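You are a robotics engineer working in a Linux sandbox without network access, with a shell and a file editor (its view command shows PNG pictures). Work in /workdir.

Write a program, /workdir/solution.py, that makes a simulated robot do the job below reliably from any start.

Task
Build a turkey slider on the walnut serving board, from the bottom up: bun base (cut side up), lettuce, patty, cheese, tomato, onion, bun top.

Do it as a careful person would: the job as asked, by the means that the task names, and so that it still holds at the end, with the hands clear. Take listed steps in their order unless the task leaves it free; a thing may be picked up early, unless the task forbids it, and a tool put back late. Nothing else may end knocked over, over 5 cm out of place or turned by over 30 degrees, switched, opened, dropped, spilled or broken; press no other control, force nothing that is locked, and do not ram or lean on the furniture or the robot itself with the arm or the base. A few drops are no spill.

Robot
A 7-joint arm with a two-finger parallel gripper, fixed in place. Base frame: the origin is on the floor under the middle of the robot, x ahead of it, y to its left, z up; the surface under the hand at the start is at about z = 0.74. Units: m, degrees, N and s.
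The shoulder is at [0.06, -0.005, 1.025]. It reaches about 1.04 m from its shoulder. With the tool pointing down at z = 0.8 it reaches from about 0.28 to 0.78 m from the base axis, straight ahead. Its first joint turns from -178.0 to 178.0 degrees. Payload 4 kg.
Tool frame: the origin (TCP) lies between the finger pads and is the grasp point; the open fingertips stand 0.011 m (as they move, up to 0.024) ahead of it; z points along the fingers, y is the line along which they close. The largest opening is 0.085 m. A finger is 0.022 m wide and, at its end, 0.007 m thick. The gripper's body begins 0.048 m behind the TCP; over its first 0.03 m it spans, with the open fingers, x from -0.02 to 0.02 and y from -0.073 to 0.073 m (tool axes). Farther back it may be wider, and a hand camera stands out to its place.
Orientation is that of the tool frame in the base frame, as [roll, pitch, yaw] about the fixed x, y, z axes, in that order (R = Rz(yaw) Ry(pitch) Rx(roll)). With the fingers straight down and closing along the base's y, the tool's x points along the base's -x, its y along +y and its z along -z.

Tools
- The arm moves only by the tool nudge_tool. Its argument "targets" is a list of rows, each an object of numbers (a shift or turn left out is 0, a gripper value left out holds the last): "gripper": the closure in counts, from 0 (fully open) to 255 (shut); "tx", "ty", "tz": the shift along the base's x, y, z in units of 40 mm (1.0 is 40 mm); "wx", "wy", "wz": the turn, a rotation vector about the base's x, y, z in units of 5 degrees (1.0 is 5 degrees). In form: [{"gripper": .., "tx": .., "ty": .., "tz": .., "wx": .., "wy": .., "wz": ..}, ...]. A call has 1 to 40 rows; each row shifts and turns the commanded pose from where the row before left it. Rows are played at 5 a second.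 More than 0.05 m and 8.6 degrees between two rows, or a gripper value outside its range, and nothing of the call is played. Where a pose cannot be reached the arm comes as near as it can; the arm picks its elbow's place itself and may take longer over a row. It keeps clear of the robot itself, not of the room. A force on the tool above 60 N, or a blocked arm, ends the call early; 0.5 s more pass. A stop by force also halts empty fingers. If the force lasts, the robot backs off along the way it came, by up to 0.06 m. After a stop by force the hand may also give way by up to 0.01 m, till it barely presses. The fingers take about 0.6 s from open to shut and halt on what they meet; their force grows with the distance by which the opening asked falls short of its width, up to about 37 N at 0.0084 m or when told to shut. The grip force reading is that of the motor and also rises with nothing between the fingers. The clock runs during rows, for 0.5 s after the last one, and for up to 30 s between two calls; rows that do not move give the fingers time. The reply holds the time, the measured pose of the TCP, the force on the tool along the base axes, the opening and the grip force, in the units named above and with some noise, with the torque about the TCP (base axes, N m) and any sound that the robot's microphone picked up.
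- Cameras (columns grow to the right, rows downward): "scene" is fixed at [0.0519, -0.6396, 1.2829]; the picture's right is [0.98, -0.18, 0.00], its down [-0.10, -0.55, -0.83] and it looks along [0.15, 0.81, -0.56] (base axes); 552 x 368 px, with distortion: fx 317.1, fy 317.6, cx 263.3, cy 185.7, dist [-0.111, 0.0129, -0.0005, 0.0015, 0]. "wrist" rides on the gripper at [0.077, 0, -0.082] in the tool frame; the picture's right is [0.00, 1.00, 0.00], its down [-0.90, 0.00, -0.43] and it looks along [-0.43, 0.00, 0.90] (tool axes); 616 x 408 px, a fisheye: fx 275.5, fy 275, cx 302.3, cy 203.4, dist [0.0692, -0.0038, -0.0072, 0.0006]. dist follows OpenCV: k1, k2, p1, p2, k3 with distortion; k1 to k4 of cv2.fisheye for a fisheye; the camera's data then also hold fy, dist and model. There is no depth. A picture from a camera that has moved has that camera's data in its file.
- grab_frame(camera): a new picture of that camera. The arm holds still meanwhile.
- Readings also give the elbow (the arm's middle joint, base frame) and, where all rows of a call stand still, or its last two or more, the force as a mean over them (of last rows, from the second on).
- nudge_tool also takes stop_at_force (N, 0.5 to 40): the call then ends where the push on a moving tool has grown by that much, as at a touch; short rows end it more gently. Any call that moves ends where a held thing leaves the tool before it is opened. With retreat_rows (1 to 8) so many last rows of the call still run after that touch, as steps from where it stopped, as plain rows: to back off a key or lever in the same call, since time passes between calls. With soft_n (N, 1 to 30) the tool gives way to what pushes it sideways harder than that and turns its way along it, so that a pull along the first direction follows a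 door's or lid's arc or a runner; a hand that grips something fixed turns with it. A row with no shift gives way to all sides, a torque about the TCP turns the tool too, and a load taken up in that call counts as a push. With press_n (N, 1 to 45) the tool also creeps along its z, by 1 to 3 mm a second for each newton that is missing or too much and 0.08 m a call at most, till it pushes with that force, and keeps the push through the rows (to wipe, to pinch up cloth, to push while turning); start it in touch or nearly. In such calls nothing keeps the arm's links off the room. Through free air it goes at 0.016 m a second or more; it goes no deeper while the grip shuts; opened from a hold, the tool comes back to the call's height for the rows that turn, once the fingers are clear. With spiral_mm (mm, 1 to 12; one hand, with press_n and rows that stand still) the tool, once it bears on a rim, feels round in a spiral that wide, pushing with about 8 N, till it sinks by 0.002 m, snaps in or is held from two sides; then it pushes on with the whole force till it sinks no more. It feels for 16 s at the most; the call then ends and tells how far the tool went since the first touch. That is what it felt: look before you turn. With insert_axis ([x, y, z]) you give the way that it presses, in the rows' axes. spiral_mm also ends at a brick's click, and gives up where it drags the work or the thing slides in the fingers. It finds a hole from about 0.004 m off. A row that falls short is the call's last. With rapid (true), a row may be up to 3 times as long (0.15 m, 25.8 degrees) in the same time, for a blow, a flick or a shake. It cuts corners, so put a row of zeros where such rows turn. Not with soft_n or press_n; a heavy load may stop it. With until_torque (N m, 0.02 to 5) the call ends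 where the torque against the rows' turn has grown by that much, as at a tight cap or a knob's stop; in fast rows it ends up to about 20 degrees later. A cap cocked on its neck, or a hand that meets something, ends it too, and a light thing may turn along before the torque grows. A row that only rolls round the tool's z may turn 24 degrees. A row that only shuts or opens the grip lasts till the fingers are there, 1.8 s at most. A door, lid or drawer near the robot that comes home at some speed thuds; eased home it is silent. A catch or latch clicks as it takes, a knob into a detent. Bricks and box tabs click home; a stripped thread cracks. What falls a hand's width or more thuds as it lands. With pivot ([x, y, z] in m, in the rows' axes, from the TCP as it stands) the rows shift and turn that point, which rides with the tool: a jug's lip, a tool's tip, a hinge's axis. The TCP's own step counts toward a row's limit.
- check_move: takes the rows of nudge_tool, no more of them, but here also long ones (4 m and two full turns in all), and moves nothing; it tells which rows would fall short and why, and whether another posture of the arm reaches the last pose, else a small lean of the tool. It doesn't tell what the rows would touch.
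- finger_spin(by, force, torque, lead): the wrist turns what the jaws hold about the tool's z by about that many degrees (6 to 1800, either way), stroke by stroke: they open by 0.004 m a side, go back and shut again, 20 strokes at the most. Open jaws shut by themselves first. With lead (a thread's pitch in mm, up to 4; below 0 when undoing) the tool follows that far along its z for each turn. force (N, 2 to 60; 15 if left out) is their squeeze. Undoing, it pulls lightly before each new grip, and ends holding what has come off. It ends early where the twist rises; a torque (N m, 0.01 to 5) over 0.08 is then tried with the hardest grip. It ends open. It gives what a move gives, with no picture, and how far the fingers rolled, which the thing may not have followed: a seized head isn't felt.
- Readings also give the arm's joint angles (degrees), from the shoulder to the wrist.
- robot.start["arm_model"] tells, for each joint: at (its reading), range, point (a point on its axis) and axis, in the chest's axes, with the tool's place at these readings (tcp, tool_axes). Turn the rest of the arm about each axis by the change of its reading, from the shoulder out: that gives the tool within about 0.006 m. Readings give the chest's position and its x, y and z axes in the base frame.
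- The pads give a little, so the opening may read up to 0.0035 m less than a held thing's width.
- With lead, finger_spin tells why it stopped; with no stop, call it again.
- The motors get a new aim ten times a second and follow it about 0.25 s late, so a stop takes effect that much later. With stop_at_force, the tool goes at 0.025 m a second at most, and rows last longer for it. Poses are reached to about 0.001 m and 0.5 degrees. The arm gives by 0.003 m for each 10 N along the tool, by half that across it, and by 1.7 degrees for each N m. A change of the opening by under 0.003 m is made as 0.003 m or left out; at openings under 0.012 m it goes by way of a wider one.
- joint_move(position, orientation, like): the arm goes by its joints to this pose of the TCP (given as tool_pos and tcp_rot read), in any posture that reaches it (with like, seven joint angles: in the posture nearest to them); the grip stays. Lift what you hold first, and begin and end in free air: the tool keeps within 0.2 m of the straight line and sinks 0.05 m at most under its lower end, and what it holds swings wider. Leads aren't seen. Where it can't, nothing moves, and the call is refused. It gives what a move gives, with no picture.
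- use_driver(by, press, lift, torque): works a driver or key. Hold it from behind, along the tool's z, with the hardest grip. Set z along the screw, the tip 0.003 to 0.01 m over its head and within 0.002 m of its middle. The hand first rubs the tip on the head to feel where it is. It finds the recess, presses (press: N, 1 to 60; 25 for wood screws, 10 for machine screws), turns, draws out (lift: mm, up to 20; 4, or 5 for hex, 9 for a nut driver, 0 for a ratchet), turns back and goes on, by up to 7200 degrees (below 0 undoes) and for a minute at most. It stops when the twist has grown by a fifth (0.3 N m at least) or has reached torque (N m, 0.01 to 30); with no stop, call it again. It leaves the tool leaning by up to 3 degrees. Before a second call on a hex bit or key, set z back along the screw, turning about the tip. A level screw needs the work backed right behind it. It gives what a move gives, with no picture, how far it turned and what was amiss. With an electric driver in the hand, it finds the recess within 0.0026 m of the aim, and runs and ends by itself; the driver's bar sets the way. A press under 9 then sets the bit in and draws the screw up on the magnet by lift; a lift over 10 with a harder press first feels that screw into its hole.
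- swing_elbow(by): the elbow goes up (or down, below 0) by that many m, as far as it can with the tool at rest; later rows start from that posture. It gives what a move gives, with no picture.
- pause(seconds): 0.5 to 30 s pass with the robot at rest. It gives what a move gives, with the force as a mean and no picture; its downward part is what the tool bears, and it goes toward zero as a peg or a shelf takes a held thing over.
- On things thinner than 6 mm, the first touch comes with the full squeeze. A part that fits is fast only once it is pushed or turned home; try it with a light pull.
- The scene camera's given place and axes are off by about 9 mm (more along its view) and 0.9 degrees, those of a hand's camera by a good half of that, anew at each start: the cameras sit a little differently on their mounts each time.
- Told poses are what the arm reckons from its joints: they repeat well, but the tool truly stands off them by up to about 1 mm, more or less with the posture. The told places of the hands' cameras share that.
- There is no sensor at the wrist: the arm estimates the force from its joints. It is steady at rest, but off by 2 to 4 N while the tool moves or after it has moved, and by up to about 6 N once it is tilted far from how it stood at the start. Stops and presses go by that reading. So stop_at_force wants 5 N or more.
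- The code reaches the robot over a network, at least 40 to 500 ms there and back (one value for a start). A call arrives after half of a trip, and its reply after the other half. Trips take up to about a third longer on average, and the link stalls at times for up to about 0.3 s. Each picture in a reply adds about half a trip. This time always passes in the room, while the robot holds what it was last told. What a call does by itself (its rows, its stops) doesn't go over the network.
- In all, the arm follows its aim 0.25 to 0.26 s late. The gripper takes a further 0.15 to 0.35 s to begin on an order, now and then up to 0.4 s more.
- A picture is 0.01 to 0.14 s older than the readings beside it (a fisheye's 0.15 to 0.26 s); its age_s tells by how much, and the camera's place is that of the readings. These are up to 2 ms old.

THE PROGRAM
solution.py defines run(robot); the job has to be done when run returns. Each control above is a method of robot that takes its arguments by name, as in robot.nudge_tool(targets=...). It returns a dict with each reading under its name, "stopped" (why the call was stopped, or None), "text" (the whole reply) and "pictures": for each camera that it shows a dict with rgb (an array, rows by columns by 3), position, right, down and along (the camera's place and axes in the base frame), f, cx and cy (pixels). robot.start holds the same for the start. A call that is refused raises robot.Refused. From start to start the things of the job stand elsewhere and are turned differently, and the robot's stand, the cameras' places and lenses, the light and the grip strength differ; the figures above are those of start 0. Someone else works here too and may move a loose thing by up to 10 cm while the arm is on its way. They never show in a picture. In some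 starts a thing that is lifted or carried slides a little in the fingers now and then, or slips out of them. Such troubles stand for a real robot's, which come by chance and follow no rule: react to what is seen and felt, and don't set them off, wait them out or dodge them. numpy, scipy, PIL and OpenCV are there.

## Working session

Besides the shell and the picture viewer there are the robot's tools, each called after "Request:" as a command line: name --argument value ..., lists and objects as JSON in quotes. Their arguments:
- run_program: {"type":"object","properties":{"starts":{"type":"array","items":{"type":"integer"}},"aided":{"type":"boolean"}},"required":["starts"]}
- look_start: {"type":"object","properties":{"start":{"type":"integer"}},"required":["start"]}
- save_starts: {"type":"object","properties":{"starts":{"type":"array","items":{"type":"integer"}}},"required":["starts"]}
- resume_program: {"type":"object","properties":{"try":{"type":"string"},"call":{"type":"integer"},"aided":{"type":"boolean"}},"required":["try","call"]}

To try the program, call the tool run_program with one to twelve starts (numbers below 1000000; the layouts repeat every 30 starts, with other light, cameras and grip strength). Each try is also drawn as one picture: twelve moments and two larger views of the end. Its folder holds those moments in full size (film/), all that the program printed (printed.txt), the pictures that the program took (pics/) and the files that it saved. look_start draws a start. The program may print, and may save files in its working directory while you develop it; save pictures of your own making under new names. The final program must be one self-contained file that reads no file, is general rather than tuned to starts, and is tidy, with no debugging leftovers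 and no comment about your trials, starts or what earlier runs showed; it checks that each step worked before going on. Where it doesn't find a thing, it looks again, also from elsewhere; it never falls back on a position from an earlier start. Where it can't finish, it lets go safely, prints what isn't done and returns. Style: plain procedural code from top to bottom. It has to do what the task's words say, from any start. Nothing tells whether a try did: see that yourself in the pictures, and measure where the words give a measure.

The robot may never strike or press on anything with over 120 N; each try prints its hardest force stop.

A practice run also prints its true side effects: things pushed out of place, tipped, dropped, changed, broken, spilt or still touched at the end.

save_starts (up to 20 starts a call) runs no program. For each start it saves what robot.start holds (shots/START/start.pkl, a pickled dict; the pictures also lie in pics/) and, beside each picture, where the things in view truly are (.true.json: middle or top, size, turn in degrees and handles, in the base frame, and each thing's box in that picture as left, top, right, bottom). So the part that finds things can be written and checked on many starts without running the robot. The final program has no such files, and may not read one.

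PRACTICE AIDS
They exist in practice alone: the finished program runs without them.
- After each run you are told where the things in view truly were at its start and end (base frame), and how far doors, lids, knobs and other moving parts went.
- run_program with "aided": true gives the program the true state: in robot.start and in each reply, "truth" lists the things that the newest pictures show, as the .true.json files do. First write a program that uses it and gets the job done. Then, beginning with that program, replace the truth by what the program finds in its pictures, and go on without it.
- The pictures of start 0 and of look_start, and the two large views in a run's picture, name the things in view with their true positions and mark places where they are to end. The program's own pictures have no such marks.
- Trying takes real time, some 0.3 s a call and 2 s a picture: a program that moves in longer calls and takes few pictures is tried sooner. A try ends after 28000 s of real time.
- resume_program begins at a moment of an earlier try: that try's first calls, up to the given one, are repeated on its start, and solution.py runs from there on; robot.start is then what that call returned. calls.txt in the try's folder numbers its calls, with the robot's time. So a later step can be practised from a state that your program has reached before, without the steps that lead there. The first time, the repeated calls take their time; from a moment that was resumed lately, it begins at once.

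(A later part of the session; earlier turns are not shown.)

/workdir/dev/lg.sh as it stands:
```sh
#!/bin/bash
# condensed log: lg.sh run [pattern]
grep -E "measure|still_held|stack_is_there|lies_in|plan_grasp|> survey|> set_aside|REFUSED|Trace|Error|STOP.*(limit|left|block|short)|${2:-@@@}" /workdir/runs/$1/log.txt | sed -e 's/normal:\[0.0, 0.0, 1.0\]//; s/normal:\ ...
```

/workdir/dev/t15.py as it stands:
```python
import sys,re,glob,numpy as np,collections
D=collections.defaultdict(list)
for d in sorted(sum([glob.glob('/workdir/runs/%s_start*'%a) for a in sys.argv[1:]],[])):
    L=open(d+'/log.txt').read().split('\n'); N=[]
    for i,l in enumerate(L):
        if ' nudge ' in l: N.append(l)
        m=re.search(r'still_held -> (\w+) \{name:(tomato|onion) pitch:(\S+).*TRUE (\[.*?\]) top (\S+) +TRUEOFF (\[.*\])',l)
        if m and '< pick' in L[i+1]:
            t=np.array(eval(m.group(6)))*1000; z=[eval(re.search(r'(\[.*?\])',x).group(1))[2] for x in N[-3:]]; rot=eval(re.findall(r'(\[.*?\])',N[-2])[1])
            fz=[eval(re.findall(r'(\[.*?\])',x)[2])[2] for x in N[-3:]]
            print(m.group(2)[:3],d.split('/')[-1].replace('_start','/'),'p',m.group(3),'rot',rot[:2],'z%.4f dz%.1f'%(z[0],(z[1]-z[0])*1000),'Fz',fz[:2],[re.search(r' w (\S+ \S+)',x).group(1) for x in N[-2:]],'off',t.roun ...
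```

Request:
run_program --starts '[39,41,43,44,45,47,48,49,50,51,52,53]' --aided true

```text
start 39: the program ran to its end; ended at 456 s after 212 calls; force stops 0; side effects: none; picture: runs/017_start39/film.png
truly, at the start (base frame, m): bun base middle [0.335, 0.183, 0.749]; lettuce leaf middle [0.553, 0.358, 0.75], its own corners [[0.52, 0.377, 0.751], [0.538, 0.324, 0.751], [0.586, 0.34, 0.751], [0.569, 0.393, 0.751]], 100% lying open; fried turkey patty middle [0.616, -0.315, 0.747]; cheese slice middle [0.471, -0.242, 0.75], its own corners [[0.438, -0.223, 0.75], [0.453, -0.275, 0.75], [0.505, -0.26, 0.75], [0.49, -0.208, 0.75]], 100% lying open; tomato slice middle [0.621, 0.271, 0.753]; red onion slice middle [0.591, -0.092, 0.753]; bun top middle [0.754, -0.179, 0.752]; walnut serving board middle [0.522, 0.069, 0.748], turned 156.0 degrees; prep board middle [0.513, -0.185, 0.744], turned -82.0 degrees
truly, at the end (base frame, m): bun base middle [0.52, 0.075, 0.765]; lettuce leaf middle [0.523, 0.06, 0.773], its own corners [[0.494, 0.085, 0.776], [0.501, 0.03, 0.774], [0.551, 0.036, 0.773], [0.545, 0.091, 0.774]], 100% lying open; fried turkey patty middle [0.522, 0.069, 0.781]; cheese slice middle [0.522, 0.069, 0.79], its own corners [[0.499, 0.039, 0.791], [0.552, 0.047, 0.789], [0.545, 0.1, 0.79], [0.491, 0.091, 0.791]], 100% lying open; tomato slice middle [0.523, 0.069, 0.797]; bun top middle [0.523, 0.066, 0.822]; walnut serving board middle [0.522, 0.069, 0.748], turned 156.0 degrees; prep board middle [0.513, -0.185, 0.744], turned -82.0 degrees; recipe card middle [0.897, 0.054, 0.873], turned -90.0 degrees
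The slider is built.

start 41: the program ran to its end; ended at 374 s after 185 calls; force stops 0; side effects: none; picture: runs/017_start41/film.png
truly, at the start (base frame, m): bun base middle [0.665, -0.063, 0.749]; lettuce leaf middle [0.548, 0.254, 0.75], its own corners [[0.523, 0.283, 0.751], [0.523, 0.227, 0.751], [0.573, 0.226, 0.751], [0.575, 0.282, 0.751]], 100% lying open; fried turkey patty middle [0.424, -0.161, 0.747]; cheese slice middle [0.488, -0.358, 0.75], its own corners [[0.471, -0.324, 0.75], [0.454, -0.375, 0.75], [0.505, -0.393, 0.75], [0.523, -0.341, 0.75]], 100% lying open; tomato slice middle [0.721, 0.04, 0.745]; red onion slice middle [0.695, -0.27, 0.751]; bun top middle [0.588, -0.236, 0.761]; walnut serving board middle [0.514, -0.011, 0.748], turned -172.0 degrees; prep board middle [0.555, -0.336, 0.744], turned -117.0 degrees
truly, at the end (base frame, m): bun base middle [0.515, -0.01, 0.765]; lettuce leaf middle [0.516, -0.006, 0.774], its own corners [[0.493, 0.024, 0.776], [0.489, -0.031, 0.776], [0.539, -0.036, 0.776], [0.544, 0.019, 0.776]], 100% lying open; fried turkey patty middle [0.516, -0.006, 0.781]; cheese slice middle [0.515, -0.01, 0.79], its own corners [[0.488, 0.017, 0.789], [0.488, -0.036, 0.788], [0.542, -0.036, 0.787], [0.543, 0.016, 0.79]], 100% lying open; tomato slice middle [0.515, -0.008, 0.797]; bun top middle [0.515, -0.009, 0.822]; walnut serving board middle [0.514, -0.011, 0.748], turned -172.0 degrees; prep board middle [0.555, -0.336, 0.744], turned -117.0 degrees; prep board middle [0.601, 0.212, 0.744], turned -81.0 degrees; recipe card middle [0.883, -0.032, 0.873], turned -93.0 degrees
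The slider is built.

start 43: the program ran to its end; ended at 408 s after 207 calls; force stops 0; side effects: none; picture: runs/017_start43/film.png
truly, at the start (base frame, m): bun base middle [0.457, 0.308, 0.755]; lettuce leaf middle [0.531, 0.432, 0.75], its own corners [[0.512, 0.466, 0.751], [0.5, 0.411, 0.751], [0.549, 0.399, 0.751], [0.563, 0.453, 0.751]], 100% lying open; fried turkey patty middle [0.597, -0.095, 0.756]; cheese slice middle [0.619, -0.209, 0.75], its own corners [[0.587, -0.188, 0.75], [0.597, -0.24, 0.75], [0.65, -0.231, 0.75], [0.641, -0.177, 0.75]], 100% lying open; tomato slice middle [0.741, 0.032, 0.745]; red onion slice middle [0.727, -0.069, 0.753]; bun top middle [0.707, -0.245, 0.761]; walnut serving board middle [0.58, 0.137, 0.748], turned -81.0 degrees; prep board middle [0.667, -0.157, 0.744], turned -88.0 degrees
truly, at the end (base frame, m): bun base middle [0.581, 0.138, 0.765]; lettuce leaf middle [0.578, 0.14, 0.774], its own corners [[0.596, 0.173, 0.777], [0.546, 0.152, 0.78], [0.561, 0.108, 0.778], [0.613, 0.126, 0.778]], 100% lying open; fried turkey patty middle [0.58, 0.14, 0.781]; cheese slice middle [0.58, 0.137, 0.791], its own corners [[0.547, 0.154, 0.791], [0.563, 0.105, 0.789], [0.614, 0.121, 0.792], [0.598, 0.17, 0.792]], 100% lying open; tomato slice middle [0.579, 0.138, 0.799]; bun top middle [0.58, 0.139, 0.823]; walnut serving board middle [0.58, 0.137, 0.748], turned -81.0 degrees; prep board middle [0.573, 0.379, 0.744], turned -94.0 degrees
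The slider is built.

start 44: the program ran to its end; ended at 377 s after 187 calls; force stops 0; side effects: none; picture: runs/017_start44/film.png
truly, at the start (base frame, m): bun base middle [0.442, 0.425, 0.755]; lettuce leaf middle [0.509, 0.515, 0.75], its own corners [[0.488, 0.548, 0.751], [0.479, 0.493, 0.751], [0.528, 0.484, 0.751], [0.539, 0.538, 0.751]], 100% lying open; fried turkey patty middle [0.723, 0.147, 0.753]; cheese slice middle [0.575, -0.031, 0.75], its own corners [[0.544, -0.009, 0.75], [0.552, -0.062, 0.75], [0.606, -0.054, 0.75], [0.597, 0.0, 0.75]], 100% lying open; tomato slice middle [0.602, 0.411, 0.753]; red onion slice middle [0.707, 0.253, 0.744]; bun top middle [0.734, -0.036, 0.759]; walnut serving board middle [0.523, 0.241, 0.748], turned -179.0 degrees; prep board middle [0.624, 0.02, 0.744], turned -89.0 degrees
truly, at the end (base frame, m): bun base middle [0.587, 0.222, 0.765]; lettuce leaf middle [0.589, 0.222, 0.774], its own corners [[0.607, 0.256, 0.774], [0.555, 0.235, 0.775], [0.572, 0.189, 0.775], [0.625, 0.207, 0.776]], 100% lying open; fried turkey patty middle [0.587, 0.222, 0.781]; cheese slice middle [0.587, 0.22, 0.792], its own corners [[0.552, 0.233, 0.792], [0.572, 0.187, 0.795], [0.621, 0.206, 0.795], [0.603, 0.254, 0.791]], 100% lying open; tomato slice middle [0.587, 0.222, 0.799]; bun top middle [0.585, 0.225, 0.823]; walnut serving board middle [0.585, 0.222, 0.748], turned -178.0 degrees; prep board middle [0.623, 0.02, 0.744], turned -89.0 degrees; recipe card middle [0.877, 0.278, 0.873], turned -86.0 degrees; prep board middle [0.553, 0.464, 0.744], turned -90.0 degrees
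The slider is built.

start 45: the program ran to its end; ended at 384 s after 185 calls; force stops 0; side effects: none; picture: runs/017_start45/film.png
truly, at the start (base frame, m): bun base middle [0.729, 0.08, 0.749]; lettuce leaf middle [0.614, 0.485, 0.75], its own corners [[0.6, 0.521, 0.751], [0.581, 0.468, 0.751], [0.628, 0.45, 0.751], [0.649, 0.502, 0.751]], 100% lying open; fried turkey patty middle [0.507, -0.063, 0.756]; cheese slice middle [0.522, -0.184, 0.75], its own corners [[0.487, -0.17, 0.75], [0.508, -0.219, 0.75], [0.558, -0.198, 0.75], [0.536, -0.148, 0.75]], 100% lying open; tomato slice middle [0.723, 0.179, 0.745]; red onion slice middle [0.669, 0.31, 0.753]; bun top middle [0.766, -0.093, 0.752]; walnut serving board middle [0.531, 0.166, 0.748], turned -130.0 degrees; prep board middle [0.557, -0.122, 0.744], turned -74.0 degrees
truly, at the end (base frame, m): bun base middle [0.531, 0.165, 0.765]; lettuce leaf middle [0.533, 0.164, 0.774], its own corners [[0.553, 0.197, 0.775], [0.5, 0.181, 0.778], [0.513, 0.133, 0.773], [0.567, 0.147, 0.775]], 100% lying open; fried turkey patty middle [0.532, 0.164, 0.781]; cheese slice middle [0.53, 0.165, 0.791], its own corners [[0.514, 0.132, 0.792], [0.564, 0.151, 0.792], [0.547, 0.198, 0.795], [0.495, 0.18, 0.792]], 100% lying open; tomato slice middle [0.532, 0.165, 0.799]; bun top middle [0.532, 0.163, 0.823]; walnut serving board middle [0.531, 0.166, 0.748], turned -130.0 degrees; prep board middle [0.557, -0.122, 0.744], turned -74.0 degrees; recipe card middle [0.89, 0.179, 0.873], turned -86.0 degrees
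The slider is built.

start 47: the program ran to its end; ended at 365 s after 185 calls; force stops 0; side effects: none; picture: runs/017_start47/film.png
truly, at the start (base frame, m): bun base middle [0.506, 0.18, 0.758]; lettuce leaf middle [0.503, 0.322, 0.75], its own corners [[0.473, 0.346, 0.751], [0.482, 0.291, 0.751], [0.531, 0.298, 0.751], [0.525, 0.354, 0.751]], 100% lying open; fried turkey patty middle [0.488, 0.058, 0.747]; cheese slice middle [0.522, -0.229, 0.75], its own corners [[0.505, -0.195, 0.75], [0.488, -0.246, 0.75], [0.539, -0.264, 0.75], [0.557, -0.212, 0.75]], 100% lying open; tomato slice middle [0.656, 0.207, 0.753]; red onion slice middle [0.607, -0.192, 0.753]; bun top middle [0.776, 0.072, 0.752]; walnut serving board middle [0.62, 0.05, 0.748], turned -90.0 degrees; prep board middle [0.589, -0.207, 0.744], turned -117.0 degrees
truly, at the end (base frame, m): bun base middle [0.621, 0.049, 0.765]; lettuce leaf middle [0.621, 0.049, 0.774], its own corners [[0.595, 0.077, 0.775], [0.597, 0.022, 0.776], [0.646, 0.022, 0.774], [0.647, 0.077, 0.777]], 100% lying open; fried turkey patty middle [0.621, 0.049, 0.781]; cheese slice middle [0.62, 0.049, 0.79], its own corners [[0.59, 0.072, 0.789], [0.596, 0.02, 0.789], [0.65, 0.026, 0.788], [0.644, 0.078, 0.787]], 100% lying open; tomato slice middle [0.62, 0.051, 0.799]; bun top middle [0.621, 0.052, 0.823]; walnut serving board middle [0.62, 0.05, 0.748], turned -90.0 degrees; prep board middle [0.589, -0.207, 0.744], turned -117.0 degrees; prep board middle [0.561, 0.288, 0.744], turned -72.0 degrees; recipe card middle [0.947, 0.126, 0.873], turned -88.0 degrees
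The slider is built.

start 48: the program ran to its end; ended at 419 s after 185 calls; force stops 0; side effects: none; picture: runs/017_start48/film.png
truly, at the start (base frame, m): bun base middle [0.656, 0.37, 0.755]; lettuce leaf middle [0.485, 0.347, 0.75], its own corners [[0.451, 0.364, 0.751], [0.472, 0.313, 0.751], [0.518, 0.331, 0.751], [0.499, 0.383, 0.751]], 100% lying open; fried turkey patty middle [0.538, -0.12, 0.756]; cheese slice middle [0.495, -0.297, 0.75], its own corners [[0.457, -0.295, 0.75], [0.493, -0.335, 0.75], [0.533, -0.299, 0.75], [0.497, -0.258, 0.75]], 100% lying open; tomato slice middle [0.549, 0.174, 0.75]; red onion slice middle [0.74, -0.225, 0.744]; bun top middle [0.717, -0.063, 0.752]; walnut serving board middle [0.546, 0.045, 0.748], turned -168.0 degrees; prep board middle [0.508, -0.228, 0.744], turned -56.0 degrees
truly, at the end (base frame, m): bun base middle [0.544, 0.046, 0.765]; lettuce leaf middle [0.544, 0.046, 0.774], its own corners [[0.518, 0.074, 0.774], [0.519, 0.018, 0.777], [0.569, 0.019, 0.776], [0.57, 0.074, 0.775]], 100% lying open; fried turkey patty middle [0.542, 0.047, 0.781]; cheese slice middle [0.544, 0.044, 0.791], its own corners [[0.517, 0.02, 0.785], [0.569, 0.017, 0.791], [0.572, 0.069, 0.789], [0.517, 0.071, 0.793]], 100% lying open; tomato slice middle [0.544, 0.047, 0.799]; bun top middle [0.544, 0.047, 0.823]; walnut serving board middle [0.546, 0.045, 0.748], turned -168.0 degrees; prep board middle [0.549, 0.327, 0.744], turned -59.0 degrees; prep board middle [0.508, -0.228, 0.744], turned -56.0 degrees; recipe card middle [0.895, 0.044, 0.873], turned -93.0 degrees
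The slider is built.

start 49: the program ran to its end; ended at 427 s after 185 calls; force stops 0; side effects: none; picture: runs/017_start49/film.png
truly, at the start (base frame, m): bun base middle [0.636, 0.089, 0.754]; lettuce leaf middle [0.505, 0.258, 0.75], its own corners [[0.481, 0.288, 0.751], [0.478, 0.232, 0.751], [0.528, 0.229, 0.751], [0.532, 0.284, 0.751]], 100% lying open; fried turkey patty middle [0.707, -0.024, 0.747]; cheese slice middle [0.573, -0.362, 0.75], its own corners [[0.541, -0.342, 0.75], [0.553, -0.394, 0.75], [0.606, -0.382, 0.75], [0.594, -0.329, 0.75]], 100% lying open; tomato slice middle [0.628, 0.209, 0.753]; red onion slice middle [0.72, -0.244, 0.751]; bun top middle [0.741, -0.128, 0.752]; walnut serving board middle [0.474, -0.057, 0.748], turned -67.0 degrees; prep board middle [0.555, 0.213, 0.744], turned -84.0 degrees
truly, at the end (base frame, m): bun base middle [0.475, -0.056, 0.765]; lettuce leaf middle [0.475, -0.055, 0.774], its own corners [[0.453, -0.024, 0.774], [0.446, -0.079, 0.776], [0.496, -0.086, 0.776], [0.504, -0.031, 0.776]], 100% lying open; fried turkey patty middle [0.474, -0.055, 0.781]; cheese slice middle [0.475, -0.055, 0.791], its own corners [[0.445, -0.076, 0.791], [0.498, -0.084, 0.792], [0.506, -0.033, 0.793], [0.453, -0.024, 0.79]], 100% lying open; tomato slice middle [0.475, -0.056, 0.798]; bun top middle [0.474, -0.055, 0.822]; walnut serving board middle [0.474, -0.057, 0.748], turned -67.0 degrees; prep board middle [0.618, -0.307, 0.744], turned -85.0 degrees; prep board middle [0.555, 0.213, 0.744], turned -84.0 degrees
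The slider is built.

start 50: the program ran to its end; ended at 362 s after 185 calls; force stops 0; side effects: none; picture: runs/017_start50/film.png
truly, at the start (base frame, m): bun base middle [0.452, 0.292, 0.755]; lettuce leaf middle [0.46, 0.434, 0.75], its own corners [[0.428, 0.455, 0.751], [0.443, 0.401, 0.751], [0.492, 0.413, 0.751], [0.479, 0.468, 0.751]], 100% lying open; fried turkey patty middle [0.685, 0.079, 0.747]; cheese slice middle [0.469, -0.148, 0.75], its own corners [[0.452, -0.114, 0.75], [0.436, -0.165, 0.75], [0.487, -0.182, 0.75], [0.504, -0.129, 0.75]], 100% lying open; tomato slice middle [0.66, 0.323, 0.749]; red onion slice middle [0.459, 0.102, 0.744]; bun top middle [0.623, -0.203, 0.758]; walnut serving board middle [0.57, 0.15, 0.748], turned -90.0 degrees; prep board middle [0.522, 0.407, 0.744], turned -66.0 degrees
truly, at the end (base frame, m): bun base middle [0.571, 0.15, 0.765]; lettuce leaf middle [0.571, 0.15, 0.774], its own corners [[0.538, 0.17, 0.775], [0.555, 0.117, 0.777], [0.603, 0.131, 0.776], [0.588, 0.184, 0.777]], 100% lying open; fried turkey patty middle [0.572, 0.15, 0.781]; cheese slice middle [0.572, 0.148, 0.791], its own corners [[0.538, 0.162, 0.791], [0.557, 0.114, 0.789], [0.607, 0.133, 0.792], [0.588, 0.182, 0.794]], 100% lying open; tomato slice middle [0.573, 0.15, 0.798]; bun top middle [0.572, 0.149, 0.823]; walnut serving board middle [0.57, 0.15, 0.748], turned -90.0 degrees; prep board middle [0.522, 0.407, 0.744], turned -65.0 degrees; prep board middle [0.536, -0.124, 0.744], turned -115.0 degrees; recipe card middle [0.871, 0.089, 0.873], turned -78.0 degrees
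The slider is built.

start 51: the program ran to its end; ended at 379 s after 200 calls; force stops 0; side effects: none; picture: runs/017_start51/film.png
truly, at the start (base frame, m): bun base middle [0.514, 0.318, 0.758]; lettuce leaf middle [0.591, 0.406, 0.75], its own corners [[0.58, 0.443, 0.751], [0.556, 0.393, 0.751], [0.6, 0.371, 0.751], [0.627, 0.42, 0.751]], 100% lying open; fried turkey patty middle [0.466, -0.038, 0.747]; cheese slice middle [0.547, -0.216, 0.75], its own corners [[0.526, -0.184, 0.75], [0.515, -0.237, 0.75], [0.568, -0.248, 0.75], [0.579, -0.194, 0.75]], 100% lying open; tomato slice middle [0.682, 0.329, 0.753]; red onion slice middle [0.419, 0.144, 0.744]; bun top middle [0.706, 0.072, 0.752]; walnut serving board middle [0.569, 0.1, 0.748], turned -90.0 degrees
truly, at the end (base frame, m): bun base middle [0.57, 0.101, 0.765]; lettuce leaf middle [0.568, 0.105, 0.775], its own corners [[0.588, 0.136, 0.78], [0.536, 0.12, 0.78], [0.549, 0.074, 0.775], [0.602, 0.089, 0.777]], 100% lying open; fried turkey patty middle [0.569, 0.1, 0.781]; cheese slice middle [0.57, 0.102, 0.791], its own corners [[0.55, 0.071, 0.793], [0.602, 0.084, 0.793], [0.59, 0.134, 0.793], [0.537, 0.121, 0.794]], 100% lying open; tomato slice middle [0.57, 0.102, 0.798]; bun top middle [0.57, 0.101, 0.823]; walnut serving board middle [0.569, 0.1, 0.748], turned -90.0 degrees; prep board middle [0.611, -0.185, 0.744], turned -110.0 degrees; recipe card middle [0.877, 0.013, 0.873], turned -95.0 degrees; prep board middle [0.619, 0.345, 0.744], turned -107.0 degrees
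The slider is built.

start 52: the program ran to its end; ended at 383 s after 185 calls; force stops 0; side effects: none; picture: runs/017_start52/film.png
truly, at the start (base frame, m): bun base middle [0.532, 0.327, 0.758]; lettuce leaf middle [0.527, 0.44, 0.75], its own corners [[0.523, 0.478, 0.751], [0.491, 0.433, 0.751], [0.531, 0.403, 0.751], [0.565, 0.447, 0.751]], 100% lying open; fried turkey patty middle [0.394, -0.011, 0.747]; cheese slice middle [0.564, -0.206, 0.75], its own corners [[0.532, -0.185, 0.75], [0.543, -0.238, 0.75], [0.596, -0.227, 0.75], [0.585, -0.174, 0.75]], 100% lying open; tomato slice middle [0.628, 0.458, 0.753]; red onion slice middle [0.509, 0.13, 0.744]; bun top middle [0.692, -0.245, 0.761]; walnut serving board middle [0.679, 0.131, 0.748], turned 179.0 degrees; prep board middle [0.611, -0.153, 0.744], turned -87.0 degrees; recipe card middle [0.891, 0.079, 0.873], turned -91.0 degrees
truly, at the end (base frame, m): bun base middle [0.679, 0.131, 0.765]; lettuce leaf middle [0.679, 0.126, 0.774], its own corners [[0.701, 0.158, 0.776], [0.648, 0.144, 0.778], [0.658, 0.097, 0.778], [0.711, 0.109, 0.78]], 100% lying open; fried turkey patty middle [0.678, 0.13, 0.781]; cheese slice middle [0.677, 0.132, 0.791], its own corners [[0.645, 0.151, 0.794], [0.656, 0.102, 0.793], [0.709, 0.112, 0.794], [0.698, 0.163, 0.792]], 100% lying open; tomato slice middle [0.68, 0.132, 0.798]; bun top middle [0.679, 0.131, 0.823]; walnut serving board middle [0.679, 0.131, 0.748], turned 179.0 degrees; prep board middle [0.611, -0.153, 0.744], turned -87.0 degrees; recipe card middle [0.891, 0.079, 0.873], turned -91.0 degrees; prep board middle [0.545, 0.375, 0.744], turned -117.0 degrees
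The slider is built.

start 53: the program ran to its end; ended at 982 s after 445 calls; force stops 0; side effects: none; picture: runs/017_start53/film.png
truly, at the start (base frame, m): bun base middle [0.599, 0.213, 0.758]; lettuce leaf middle [0.514, 0.332, 0.75], its own corners [[0.487, 0.359, 0.751], [0.489, 0.304, 0.751], [0.539, 0.305, 0.751], [0.539, 0.361, 0.751]], 100% lying open; fried turkey patty middle [0.694, -0.054, 0.747]; cheese slice middle [0.536, -0.275, 0.75], its own corners [[0.511, -0.246, 0.75], [0.508, -0.3, 0.75], [0.562, -0.304, 0.75], [0.566, -0.25, 0.75]], 100% lying open; tomato slice middle [0.567, 0.489, 0.745]; red onion slice middle [0.614, -0.175, 0.753]; bun top middle [0.66, -0.323, 0.761]; walnut serving board middle [0.557, 0.035, 0.748], turned -106.0 degrees; prep board middle [0.596, -0.237, 0.744], turned -102.0 degrees
truly, at the end (base frame, m): bun base middle [0.557, 0.036, 0.765]; lettuce leaf middle [0.558, 0.039, 0.774], its own corners [[0.529, 0.065, 0.775], [0.536, 0.01, 0.778], [0.585, 0.014, 0.776], [0.581, 0.07, 0.775]], 100% lying open; fried turkey patty middle [0.558, 0.04, 0.781]; cheese slice middle [0.56, 0.038, 0.794], its own corners [[0.532, 0.058, 0.789], [0.533, 0.017, 0.79], [0.587, 0.016, 0.791], [0.586, 0.061, 0.788]], 86% lying open; tomato slice middle [0.567, 0.489, 0.745]; red onion slice middle [0.614, -0.175, 0.753]; bun top middle [0.66, -0.323, 0.761]; walnut serving board middle [0.557, 0.035, 0.748], turned -106.0 degrees; prep board middle [0.568, 0.292, 0.744], turned -78.0 degrees; prep board middle [0.596, -0.237, 0.744], turned -102.0 degrees; recipe card middle [0.864, -0.065, 0.873], turned -85.0 degrees
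Not done (too many attempts have failed). Missing from the slider: cheese, tomato, onion, bun top.
```

```bash
cd /workdir; dev/lg.sh 017_start53 "fit_sheet|spot cheese" | awk '/measure cheese/{f=1} f' | head -40 | cut -c1-160; for s in 39 43 51; do echo == $s; dev/lg.sh 017_start$s | grep -vE "still_held True|plan_grasp|stack_is_there True" | cut -c1-130 | awk '{k=$1" "$2" "$3} /measure/{m=$0; next} /lies_in_place/{print m " | " $NF; next} {print}'; done
```

```text
measure cheese True {[0.5356,-0.2739,0.75]  yaw:86.35} TRUE [0.536,-0.275,0.75] top 0.75 1.0
lies_in_place cheese False 
plan_grasp cheese (-3.652 0) 
spot cheese ([0.5356,-0.2739,0.75] 0.9244) 
spot cheese ([0.5356,-0.2739,0.75] 0.9244) 
fit_sheet cheese ([0.5361,-0.2737,0.75] 87.75) 
measure cheese True {[0.5361,-0.2737,0.75]  yaw:87.75} TRUE [0.536,-0.275,0.75] top 0.75 1.0
still_held True {name:cheese pitch:0  [0.0,0.0,0.0244]} TRUE [0.535,-0.273,0.786] top 0.803 0.42 TRUEOFF [-0.0009,-0.0003,0.004]
still_held True {name:cheese pitch:0  [0.0,0.0,0.0244]} TRUE [0.499,0.031,0.845] top 0.862 0.42 TRUEOFF [-0.0001,0.0003,0.004]
stack_is_there True 
spot cheese ([0.5563,0.0385,0.7972] 0.7951) 
fit_sheet cheese ([0.554,0.0389,0.7894] 4.16) 
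measure cheese True {[0.554,0.0389,0.7894]  yaw:4.16} TRUE [0.555,0.038,0.792] top 0.801 0.92
lies_in_place cheese False 
plan_grasp cheese (4.16 0) 
spot cheese ([0.554,0.0389,0.7894] 0.8626) 
spot cheese ([0.554,0.0389,0.7894] 0.8626) 
fit_sheet cheese ([0.5535,0.039,0.7894] 4.686) 
measure cheese True {[0.5535,0.039,0.7894]  yaw:4.686} TRUE [0.555,0.038,0.792] top 0.801 0.92
still_held True {name:cheese pitch:0  [0.0,0.0,0.0244]} TRUE [0.554,0.038,0.83] top 0.847 0.4 TRUEOFF [0.0011,0.0002,-0.0009]
still_held True {name:cheese pitch:0  [0.0,0.0,0.0244]} TRUE [0.501,0.032,0.849] top 0.866 0.34 TRUEOFF [0.0015,0.0007,-0.0007]
stack_is_there True 
spot cheese ([0.5583,0.0385,0.7972] 0.779) 
fit_sheet cheese ([0.5567,0.0379,0.7892] 1.023) 
measure cheese True {[0.5567,0.0379,0.7892]  yaw:1.023} TRUE [0.558,0.037,0.792] top 0.801 0.94
lies_in_place cheese False 
plan_grasp cheese (1.023 0) 
spot cheese ([0.5567,0.0399,0.7892] 0.8313) 
spot cheese ([0.5567,0.0399,0.7892] 0.8313) 
fit_sheet cheese ([0.5561,0.0382,0.7892] 2.862) 
measure cheese True {[0.5561,0.0382,0.7892]  yaw:2.862} TRUE [0.558,0.037,0.792] top 0.801 0.94
still_held True {name:cheese pitch:0  [0.0,0.0,0.0243]} TRUE [0.558,0.038,0.832] top 0.847 0.25 TRUEOFF [0.0013,-0.0001,-0.0031]
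still_held True {name:cheese pitch:0  [0.0,0.0,0.0243]} TRUE [0.5,0.031,0.852] top 0.867 0.27 TRUEOFF [0.0018,0.0008,-0.0034]
stack_is_there True 
spot cheese ([0.5603,0.0385,0.7972] 0.7544) 
fit_sheet cheese ([0.5582,0.0367,0.7901] 1.909) 
measure cheese True {[0.5582,0.0367,0.7901]  yaw:1.909} TRUE [0.56,0.036,0.793] top 0.802 0.9
lies_in_place cheese False 
plan_grasp cheese (1.909 0) 
spot cheese ([0.5582,0.0367,0.7901] 0.8206) 
== 39
> survey
measure bun base True {[0.3349,0.1832,0.7485] } TRUE [0.335,0.183,0.749] top 0.757  | False
measure bun base True {[0.5223,0.0698,0.7645] } TRUE [0.522,0.07,0.765] top 0.773  | True
measure lettuce True {[0.5533,0.3589,0.7498]  yaw:19.18} TRUE [0.553,0.358,0.75] top 0.751 1.0 | False
measure lettuce True {[0.5225,0.0613,0.7737]  yaw:26.57} TRUE [0.523,0.061,0.775] top 0.784 1.0 | True
measure patty True {[0.6162,-0.315,0.7475] } TRUE [0.616,-0.315,0.747] top 0.755  | False
measure patty True {[0.5223,0.0704,0.782] } TRUE [0.522,0.069,0.782] top 0.789  | True
measure cheese True {[0.471,-0.2419,0.75]  yaw:16.7} TRUE [0.471,-0.242,0.75] top 0.75 1.0 | False
measure cheese True {[0.5216,0.0695,0.7905]  yaw:8.13} TRUE [0.522,0.07,0.792] top 0.798 0.99 | True
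measure tomato True {[0.6209,0.2712,0.7535] } TRUE [0.621,0.271,0.753] top 0.758  | False
measure tomato True {[0.5226,0.0691,0.8001] normal:[0.0782,-0.1685,0.9826]} TRUE [0.522,0.069,0.8] top 0.809  | True
measure onion True {[0.5908,-0.0923,0.753] } TRUE [0.591,-0.092,0.753] top 0.757  | False
#150 nudge t326 [0.5903,-0.092,0.7981] [-180.0,-0.2,-9.2] F [0.3,1.2,1.6] w 0.0447 0.1 e1.32 STOP stopped in row 5: the held thing
still_held False {name:onion pitch:0  [0.0,0.0,0.0196]} TRUE [0.589,-0.099,0.753] top 0.757  TRUEOFF [0.0996,0.1768,0.0894]
stack_is_there False 
> survey
measure onion True {[0.5895,-0.0992,0.753] } TRUE [0.589,-0.099,0.753] top 0.757  | False
measure onion True {[0.5221,0.0706,0.8046] normal:[0.0623,0.1016,0.9929]} TRUE [0.522,0.071,0.807] top 0.812  | True
measure bun top True {[0.7541,-0.179,0.754] } TRUE [0.754,-0.179,0.752] top 0.768  | False
measure bun top True {[0.5242,0.0663,0.8255] } TRUE [0.523,0.066,0.822] top 0.838  | True
== 43
> survey
measure bun base True {[0.4568,0.3083,0.7541] normal:[-0.2891,0.0235,0.957]} TRUE [0.457,0.308,0.755] top 0.771  | False
still_held False {name:bun base pitch:0 normal:[-0.0,0.0,-1.0] [-0.0,0.0,0.0137]} TRUE [0.459,0.308,0.793] top 0.808  TRUEOFF [0.0
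measure bun base True {[0.4566,0.3069,0.7542] normal:[-0.2771,0.03,0.9604]} TRUE [0.457,0.307,0.755] top 0.77  | False
measure bun base True {[0.5805,0.1382,0.7645] } TRUE [0.581,0.138,0.765] top 0.773  | True
measure lettuce True {[0.5304,0.4318,0.7498]  yaw:77.47} TRUE [0.531,0.432,0.75] top 0.751 1.0 | False
measure lettuce True {[0.5784,0.1376,0.7737]  yaw:10.3} TRUE [0.579,0.138,0.777] top 0.788 0.85 | True
measure patty True {[0.5962,-0.0953,0.7565] } TRUE [0.597,-0.095,0.756] top 0.764  | False
measure patty True {[0.5794,0.1396,0.782] } TRUE [0.58,0.14,0.782] top 0.789  | True
measure cheese True {[0.6187,-0.2093,0.75]  yaw:11.31} TRUE [0.619,-0.209,0.75] top 0.75 1.0 | False
measure cheese True {[0.5791,0.1369,0.7905]  yaw:18.97} TRUE [0.58,0.137,0.791] top 0.8 0.95 | True
measure tomato True {[0.7412,0.0325,0.7445] } TRUE [0.741,0.032,0.745] top 0.749  | False
measure tomato True {[0.5792,0.1379,0.801] normal:[-0.0139,0.131,0.9913]} TRUE [0.579,0.138,0.801] top 0.809  | True
measure onion True {[0.727,-0.0691,0.753] } TRUE [0.727,-0.069,0.753] top 0.757  | False
still_held False {name:onion pitch:0  [0.0,0.0,0.0196]} TRUE [0.747,-0.067,0.753] top 0.757  TRUEOFF [0.0187,-0.0033,0.0395]
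measure onion True {[0.7468,-0.0669,0.753] } TRUE [0.747,-0.067,0.753] top 0.757  | False
measure onion True {[0.5794,0.1383,0.8066] normal:[-0.0708,0.1317,0.9888]} TRUE [0.58,0.139,0.809] top 0.816  | True
measure bun top True {[0.7064,-0.2469,0.763] } TRUE [0.707,-0.245,0.761] top 0.777  | False
measure bun top True {[0.5801,0.1391,0.8243] normal:[0.0601,0.0956,0.9936]} TRUE [0.58,0.139,0.823] top 0.84  | True
== 51
> survey
measure bun base True {[0.5133,0.318,0.7575] } TRUE [0.514,0.318,0.758] top 0.766  | False
measure bun base True {[0.5694,0.1009,0.7645] } TRUE [0.57,0.101,0.765] top 0.773  | True
measure lettuce True {[0.5902,0.4065,0.7498]  yaw:63.43} TRUE [0.591,0.406,0.75] top 0.751 1.0 | False
measure lettuce True {[0.5688,0.1009,0.7737]  yaw:90} TRUE [0.57,0.101,0.777] top 0.788 0.86 | True
measure patty True {[0.466,-0.0381,0.7475] } TRUE [0.466,-0.038,0.747] top 0.755  | False
measure patty True {[0.569,0.0994,0.782] } TRUE [0.569,0.1,0.782] top 0.789  | True
measure cheese True {[0.5469,-0.2154,0.75]  yaw:79} TRUE [0.547,-0.216,0.75] top 0.75 1.0 | False
#105 nudge t208 [0.5474,-0.2153,0.7987] [-179.8,0.0,-11.4] F [-0.6,-1.3,-2.1] w 0.0 20.3 e1.32 STOP stopped in row 14: the held th
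still_held False {name:cheese pitch:0  [0.0,0.0,0.0252]} TRUE [0.547,-0.215,0.751] top 0.758 1.0 TRUEOFF [-0.0002,-0.0001,0.0391]
measure cheese True {[0.5466,-0.2149,0.75]  yaw:81.25} TRUE [0.547,-0.215,0.751] top 0.758 1.0 | False
measure cheese True {[0.5693,0.1007,0.7905]  yaw:12.62} TRUE [0.57,0.101,0.793] top 0.801 0.91 | True
measure tomato True {[0.6818,0.3287,0.7535] } TRUE [0.682,0.329,0.754] top 0.758  | False
measure tomato True {[0.569,0.1023,0.8029] normal:[0.0428,0.0354,0.9985]} TRUE [0.569,0.102,0.803] top 0.808  | True
measure onion True {[0.4187,0.1435,0.744] } TRUE [0.419,0.144,0.744] top 0.748  | False
measure onion True {[0.5698,0.101,0.8063] normal:[0.0375,-0.0028,0.9993]} TRUE [0.57,0.102,0.808] top 0.812  | True
measure bun top True {[0.7054,0.0713,0.754] } TRUE [0.706,0.072,0.752] top 0.768  | False
measure bun top True {[0.5698,0.1008,0.8252] } TRUE [0.57,0.101,0.823] top 0.839  | True
```

View /workdir/runs/017_start44/film.png

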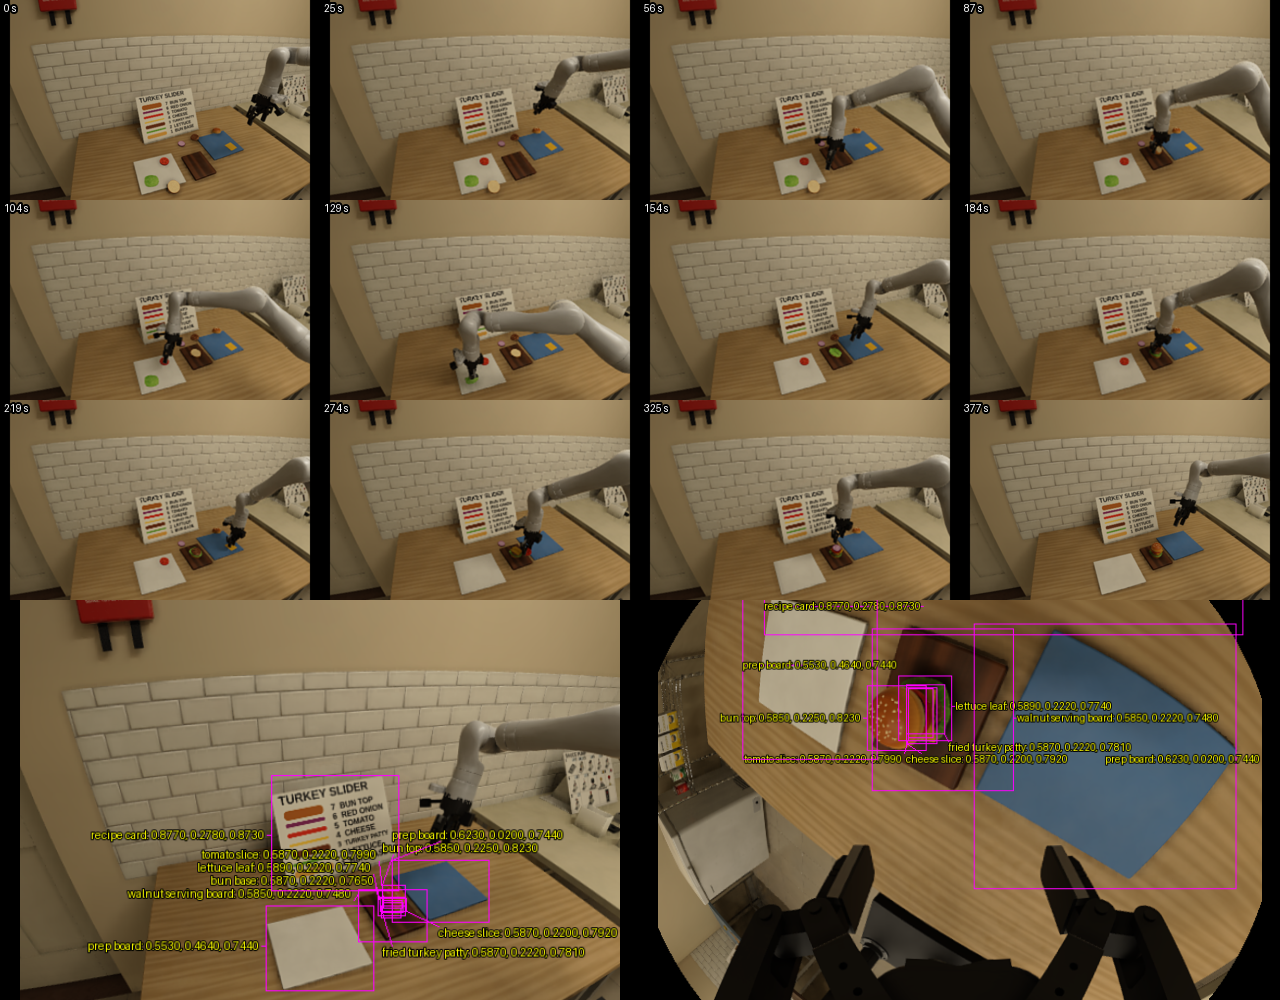

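```bash
cd /workdir; f() { sed -e 's/normal:\[0.0, 0.0, -*1.0\]//; s/, /,/g; s/^ *//' | cut -c1-190; }; grep -E "PIC|patty" runs/017_start53/log.txt | grep -B4 -E "measure patty" | sed -n 12,20p | f; echo; sed -n '/> pick bun base/,/< pick/p' runs/017_start43/log.txt | head -17 | tail -9 | f; for s in 39 43; do echo; sed -n '/> pick onion/,/still_held -> False/p' runs/017_start$s/log.txt | head -26 | grep -E "nudge|PIC|still|fit_disc" | head -13| f; done; timeout 60 python3 - <<'E'
import re
s=open('/workdir/dev/t15.py').read()
E
timeout 60 python3 dev/t15.py 017 | sort
```

```text
--
#90 PIC
#92 PIC
= spot patty -> ([0.5563,0.0425,0.782] 0.6114) 
= fit_disc patty -> ([0.5576,0.0422,0.7887] [0.1742,-0.1411,0.9746] 0.6833) 
= measure patty -> True {centre:[0.5576,0.0422,0.7887] normal:[0.1742,-0.1411,0.9746]} TRUE [0.559,0.039,0.785] top 0.796 

= measure bun base -> True {centre:[0.457,0.3083,0.7542] normal:[-0.2947,0.0249,0.9553]} TRUE [0.457,0.308,0.755] top 0.771 
#29 nudge t69 [0.4501,0.3095,0.7781] [-177.7,-16.9,-12.5] F [-0.2,0.8,-1.5] w 0.0751 0.0 e1.34 
#30 nudge t70 [0.4528,0.3082,0.7659] [-177.9,-17.3,-12.0] F [0.6,0.4,-1.6] w 0.0751 0.0 e1.33 
#31 nudge t72 [0.4527,0.3082,0.766] [-177.8,-17.3,-12.0] F [0.5,0.4,-1.5] w 0.0525 0.1 e1.33 
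#32 nudge t74 [0.4536,0.3092,0.8074] [-177.6,-16.9,-12.6] F [-0.4,-0.4,-2.4] w 0.0525 0.5 e1.35 
#33 PIC
= fit_disc bun base -> ([0.4591,0.3078,0.7927] [-0.2757,0.0221,0.961] 0.5938) 
= still_held -> False {name:bun base pitch:0 normal:[-0.0,0.0,-1.0] centre:[-0.0,0.0,0.0137]} TRUE [0.459,0.308,0.793] top 0.808  TRUEOFF [0.0011,0.0006,0.0017]
< pick bun base -> False 

#145 nudge t316 [0.591,-0.0926,0.8483] [179.9,0.1,-9.5] F [1.3,-1.4,-1.2] w 0.0632 0.0 e1.34 
#146 PIC
= fit_disc onion -> ([0.5909,-0.0917,0.7525] [0.0467,0.0191,0.9987] 0.9333) 
#147 nudge t320 [0.5908,-0.092,0.784] [179.9,0.1,-9.1] F [0.6,0.1,2.1] w 0.0632 0.1 e1.31 
#148 nudge t322 [0.5908,-0.0914,0.7713] [179.9,0.1,-9.5] F [0.1,1.6,1.6] w 0.0632 0.1 e1.30 
#149 nudge t324 [0.5912,-0.0916,0.7722] [-180.0,0.1,-9.6] F [-0.1,2.3,2.5] w 0.0429 3.6 e1.30 
#150 nudge t326 [0.5903,-0.092,0.7981] [-180.0,-0.2,-9.2] F [0.3,1.2,1.6] w 0.0447 0.1 e1.32 STOP stopped in row 5: the held thing left the tool; the commanded pose is now the measured one
#151 PIC
= fit_disc onion -> ([0.5855,-0.0904,0.777] [-0.0025,-0.0002,1.0] 0.2) 
= still_held -> True {name:onion pitch:0  centre:[0.0,0.0,0.0196]} TRUE [0.589,-0.099,0.753] top 0.757  TRUEOFF [-0.0003,0.0071,0.0255]
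#152 nudge t332 [0.4631,0.0602,0.8618] [180.0,-0.1,8.9] F [1.3,0.3,0.5] w 0.0447 0.0 e1.40 
#153 PIC
= fit_disc onion -> ([0.4631,0.0602,0.8407] [-0.0017,-0.0003,1.0] 0) 

#156 nudge t310 [0.727,-0.0688,0.847] [-179.9,0.1,-5.7] F [0.9,-0.6,-2.9] w 0.064 0.1 e1.23 
#157 PIC
= fit_disc onion -> ([0.727,-0.0691,0.7529] [0.0087,0.005,0.9999] 0.9) 
#158 nudge t314 [0.727,-0.0689,0.7848] [-179.9,0.1,-5.2] F [0.5,0.3,-1.0] w 0.064 0.2 e1.21 
#159 nudge t316 [0.7266,-0.0688,0.7712] [179.7,0.0,-5.6] F [0.6,-1.4,-1.7] w 0.064 0.0 e1.20 
#160 nudge t318 [0.7267,-0.0688,0.7717] [179.7,0.0,-5.5] F [0.8,-1.0,-0.3] w 0.0447 2.1 e1.20 
#161 nudge t320 [0.7278,-0.0685,0.812] [180.0,-0.3,-5.5] F [0.3,-1.0,-3.2] w 0.0437 0.1 e1.22 
#162 PIC
= fit_disc onion -> ([0.7331,-0.0612,0.7909] [-0.0053,0.0007,1.0] 0.1087) 
= still_held -> False {name:onion pitch:0  centre:[0.0,0.0,0.0196]} TRUE [0.747,-0.067,0.753] top 0.757  TRUEOFF [0.0187,-0.0033,0.0395]
#167 nudge t330 [0.7465,-0.0661,0.8473] [179.7,0.1,-35.0] F [0.4,0.1,-2.4] w 0.0632 0.1 e1.20 
#168 PIC
= fit_disc onion -> ([0.7469,-0.0669,0.7527] [0.0375,0.0194,0.9991] 1) 
oni 017/39 p 0 rot [-180.0, 0.1] z0.7713 dz0.9 Fz [1.6, 2.5] ['0.0429 3.6', '0.0447 0.1'] off [-0.  7. 26.] half 4
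oni 017/39 p 0 rot [179.8, -0.3] z0.7712 dz0.4 Fz [0.3, 2.5] ['0.0429 4.4', '0.0424 1.6'] off [-1. -0.  6.] half 8
oni 017/41 p -6 rot [178.6, -12.0] z0.7689 dz0.5 Fz [2.7, 0.4] ['0.0431 2.7', '0.0431 2.8'] off [-1.  1.  0.] half 11
oni 017/43 p 0 rot [179.7, 0.0] z0.7712 dz0.5 Fz [-1.7, -0.3] ['0.0447 2.1', '0.0437 0.1'] off [19. -3. 40.] half 4
oni 017/43 p 0 rot [179.8, 0.0] z0.7708 dz0.2 Fz [-0.4, -1.1] ['0.0437 2.9', '0.0432 2.7'] off [ 0.  0. -1.] half 4
oni 017/44 p 0 rot [-180.0, -0.2] z0.7623 dz0.4 Fz [1.6, 1.6] ['0.0429 4.1', '0.0429 3.6'] off [ 0. -1. -1.] half 4
oni 017/45 p 0 rot [-179.9, -0.1] z0.7721 dz0.4 Fz [1.1, 1.7] ['0.0448 2.0', '0.0445 1.4'] off [-0. -0.  2.] half 5
oni 017/47 p 0 rot [-179.7, 0.2] z0.7709 dz0.4 Fz [-0.6, 2.2] ['0.0436 3.2', '0.0432 2.8'] off [-1.  0. -1.] half 4
oni 017/48 p 3 rot [179.9, -3.1] z0.7626 dz0.4 Fz [-1.5, -0.8] ['0.0445 2.0', '0.0445 1.3'] off [ 1. -0. -0.] half 4
oni 017/49 p 18 rot [179.7, 0.7] z0.7705 dz0.5 Fz [0.2, 0.9] ['0.0448 1.6', '0.0445 0.9'] off [0. 1. 1.] half 11
oni 017/50 p 0 rot [179.8, -0.1] z0.7623 dz0.4 Fz [2.2, 3.0] ['0.0445 2.6', '0.0445 2.1'] off [ 0. -0. -0.] half 4
oni 017/51 p 0 rot [-180.0, -0.2] z0.7628 dz0.4 Fz [1.9, 3.2] ['0.0428 3.8', '0.042 1.7'] off [ 0. -0.  6.] half 8
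oni 017/52 p 0 rot [179.9, 0.3] z0.7624 dz0.5 Fz [0.0, 1.1] ['0.0432 3.5', '0.0432 3.1'] off [-0. -0. -0.] half 4
tom 017/39 p 0 rot [-179.7, 0.0] z0.7705 dz0.3 Fz [-0.2, 0.5] ['0.0489 2.4', '0.0489 1.6'] off [-1. -0. -0.] half 5
tom 017/41 p 0 rot [179.7, 0.0] z0.7613 dz0.5 Fz [3.1, 0.8] ['0.0487 2.1', '0.0487 1.8'] off [-2.  0. -1.] half 4
tom 017/43 p 0 rot [179.6, 0.1] z0.7615 dz0.4 Fz [-1.9, -1.0] ['0.0491 2.1', '0.0489 1.8'] off [-1.  0. -1.] half 5
tom 017/44 p 0 rot [180.0, -0.3] z0.7709 dz0.4 Fz [0.2, 0.8] ['0.0484 2.4', '0.0484 2.3'] off [-0. -1.  0.] half 5
tom 017/45 p 0 rot [179.8, -0.3] z0.7624 dz0.3 Fz [0.2, 1.3] ['0.0486 2.3', '0.0486 1.3'] off [-0.  0.  0.] half 4
tom 017/47 p 0 rot [180.0, 0.3] z0.7702 dz0.8 Fz [-0.4, 0.0] ['0.0481 3.3', '0.0475 2.6'] off [-2.  0. -0.] half 4
tom 017/48 p 0 rot [-177.9, 12.2] z0.7660 dz0.1 Fz [1.0, 1.2] ['0.0488 1.9', '0.0488 2.7'] off [ 1. -1. -0.] half 10
tom 017/49 p 0 rot [-179.9, 0.1] z0.7705 dz0.7 Fz [0.9, 2.1] ['0.0487 2.1', '0.0487 1.5'] off [ 1. -0.  0.] half 5
tom 017/50 p 0 rot [-179.7, -12.1] z0.7666 dz0.1 Fz [2.2, 2.5] ['0.049 2.3', '0.049 1.1'] off [1. 1. 3.] half 8
tom 017/51 p 0 rot [-179.7, 0.0] z0.7709 dz0.4 Fz [1.0, 1.6] ['0.0467 4.5', '0.0467 3.8'] off [-0. -0.  0.] half 5
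tom 017/52 p 6 rot [179.8, -6.0] z0.7714 dz0.6 Fz [0.9, 1.6] ['0.0492 2.2', '0.0485 1.9'] off [ 1. -0.  3.] half 6
```

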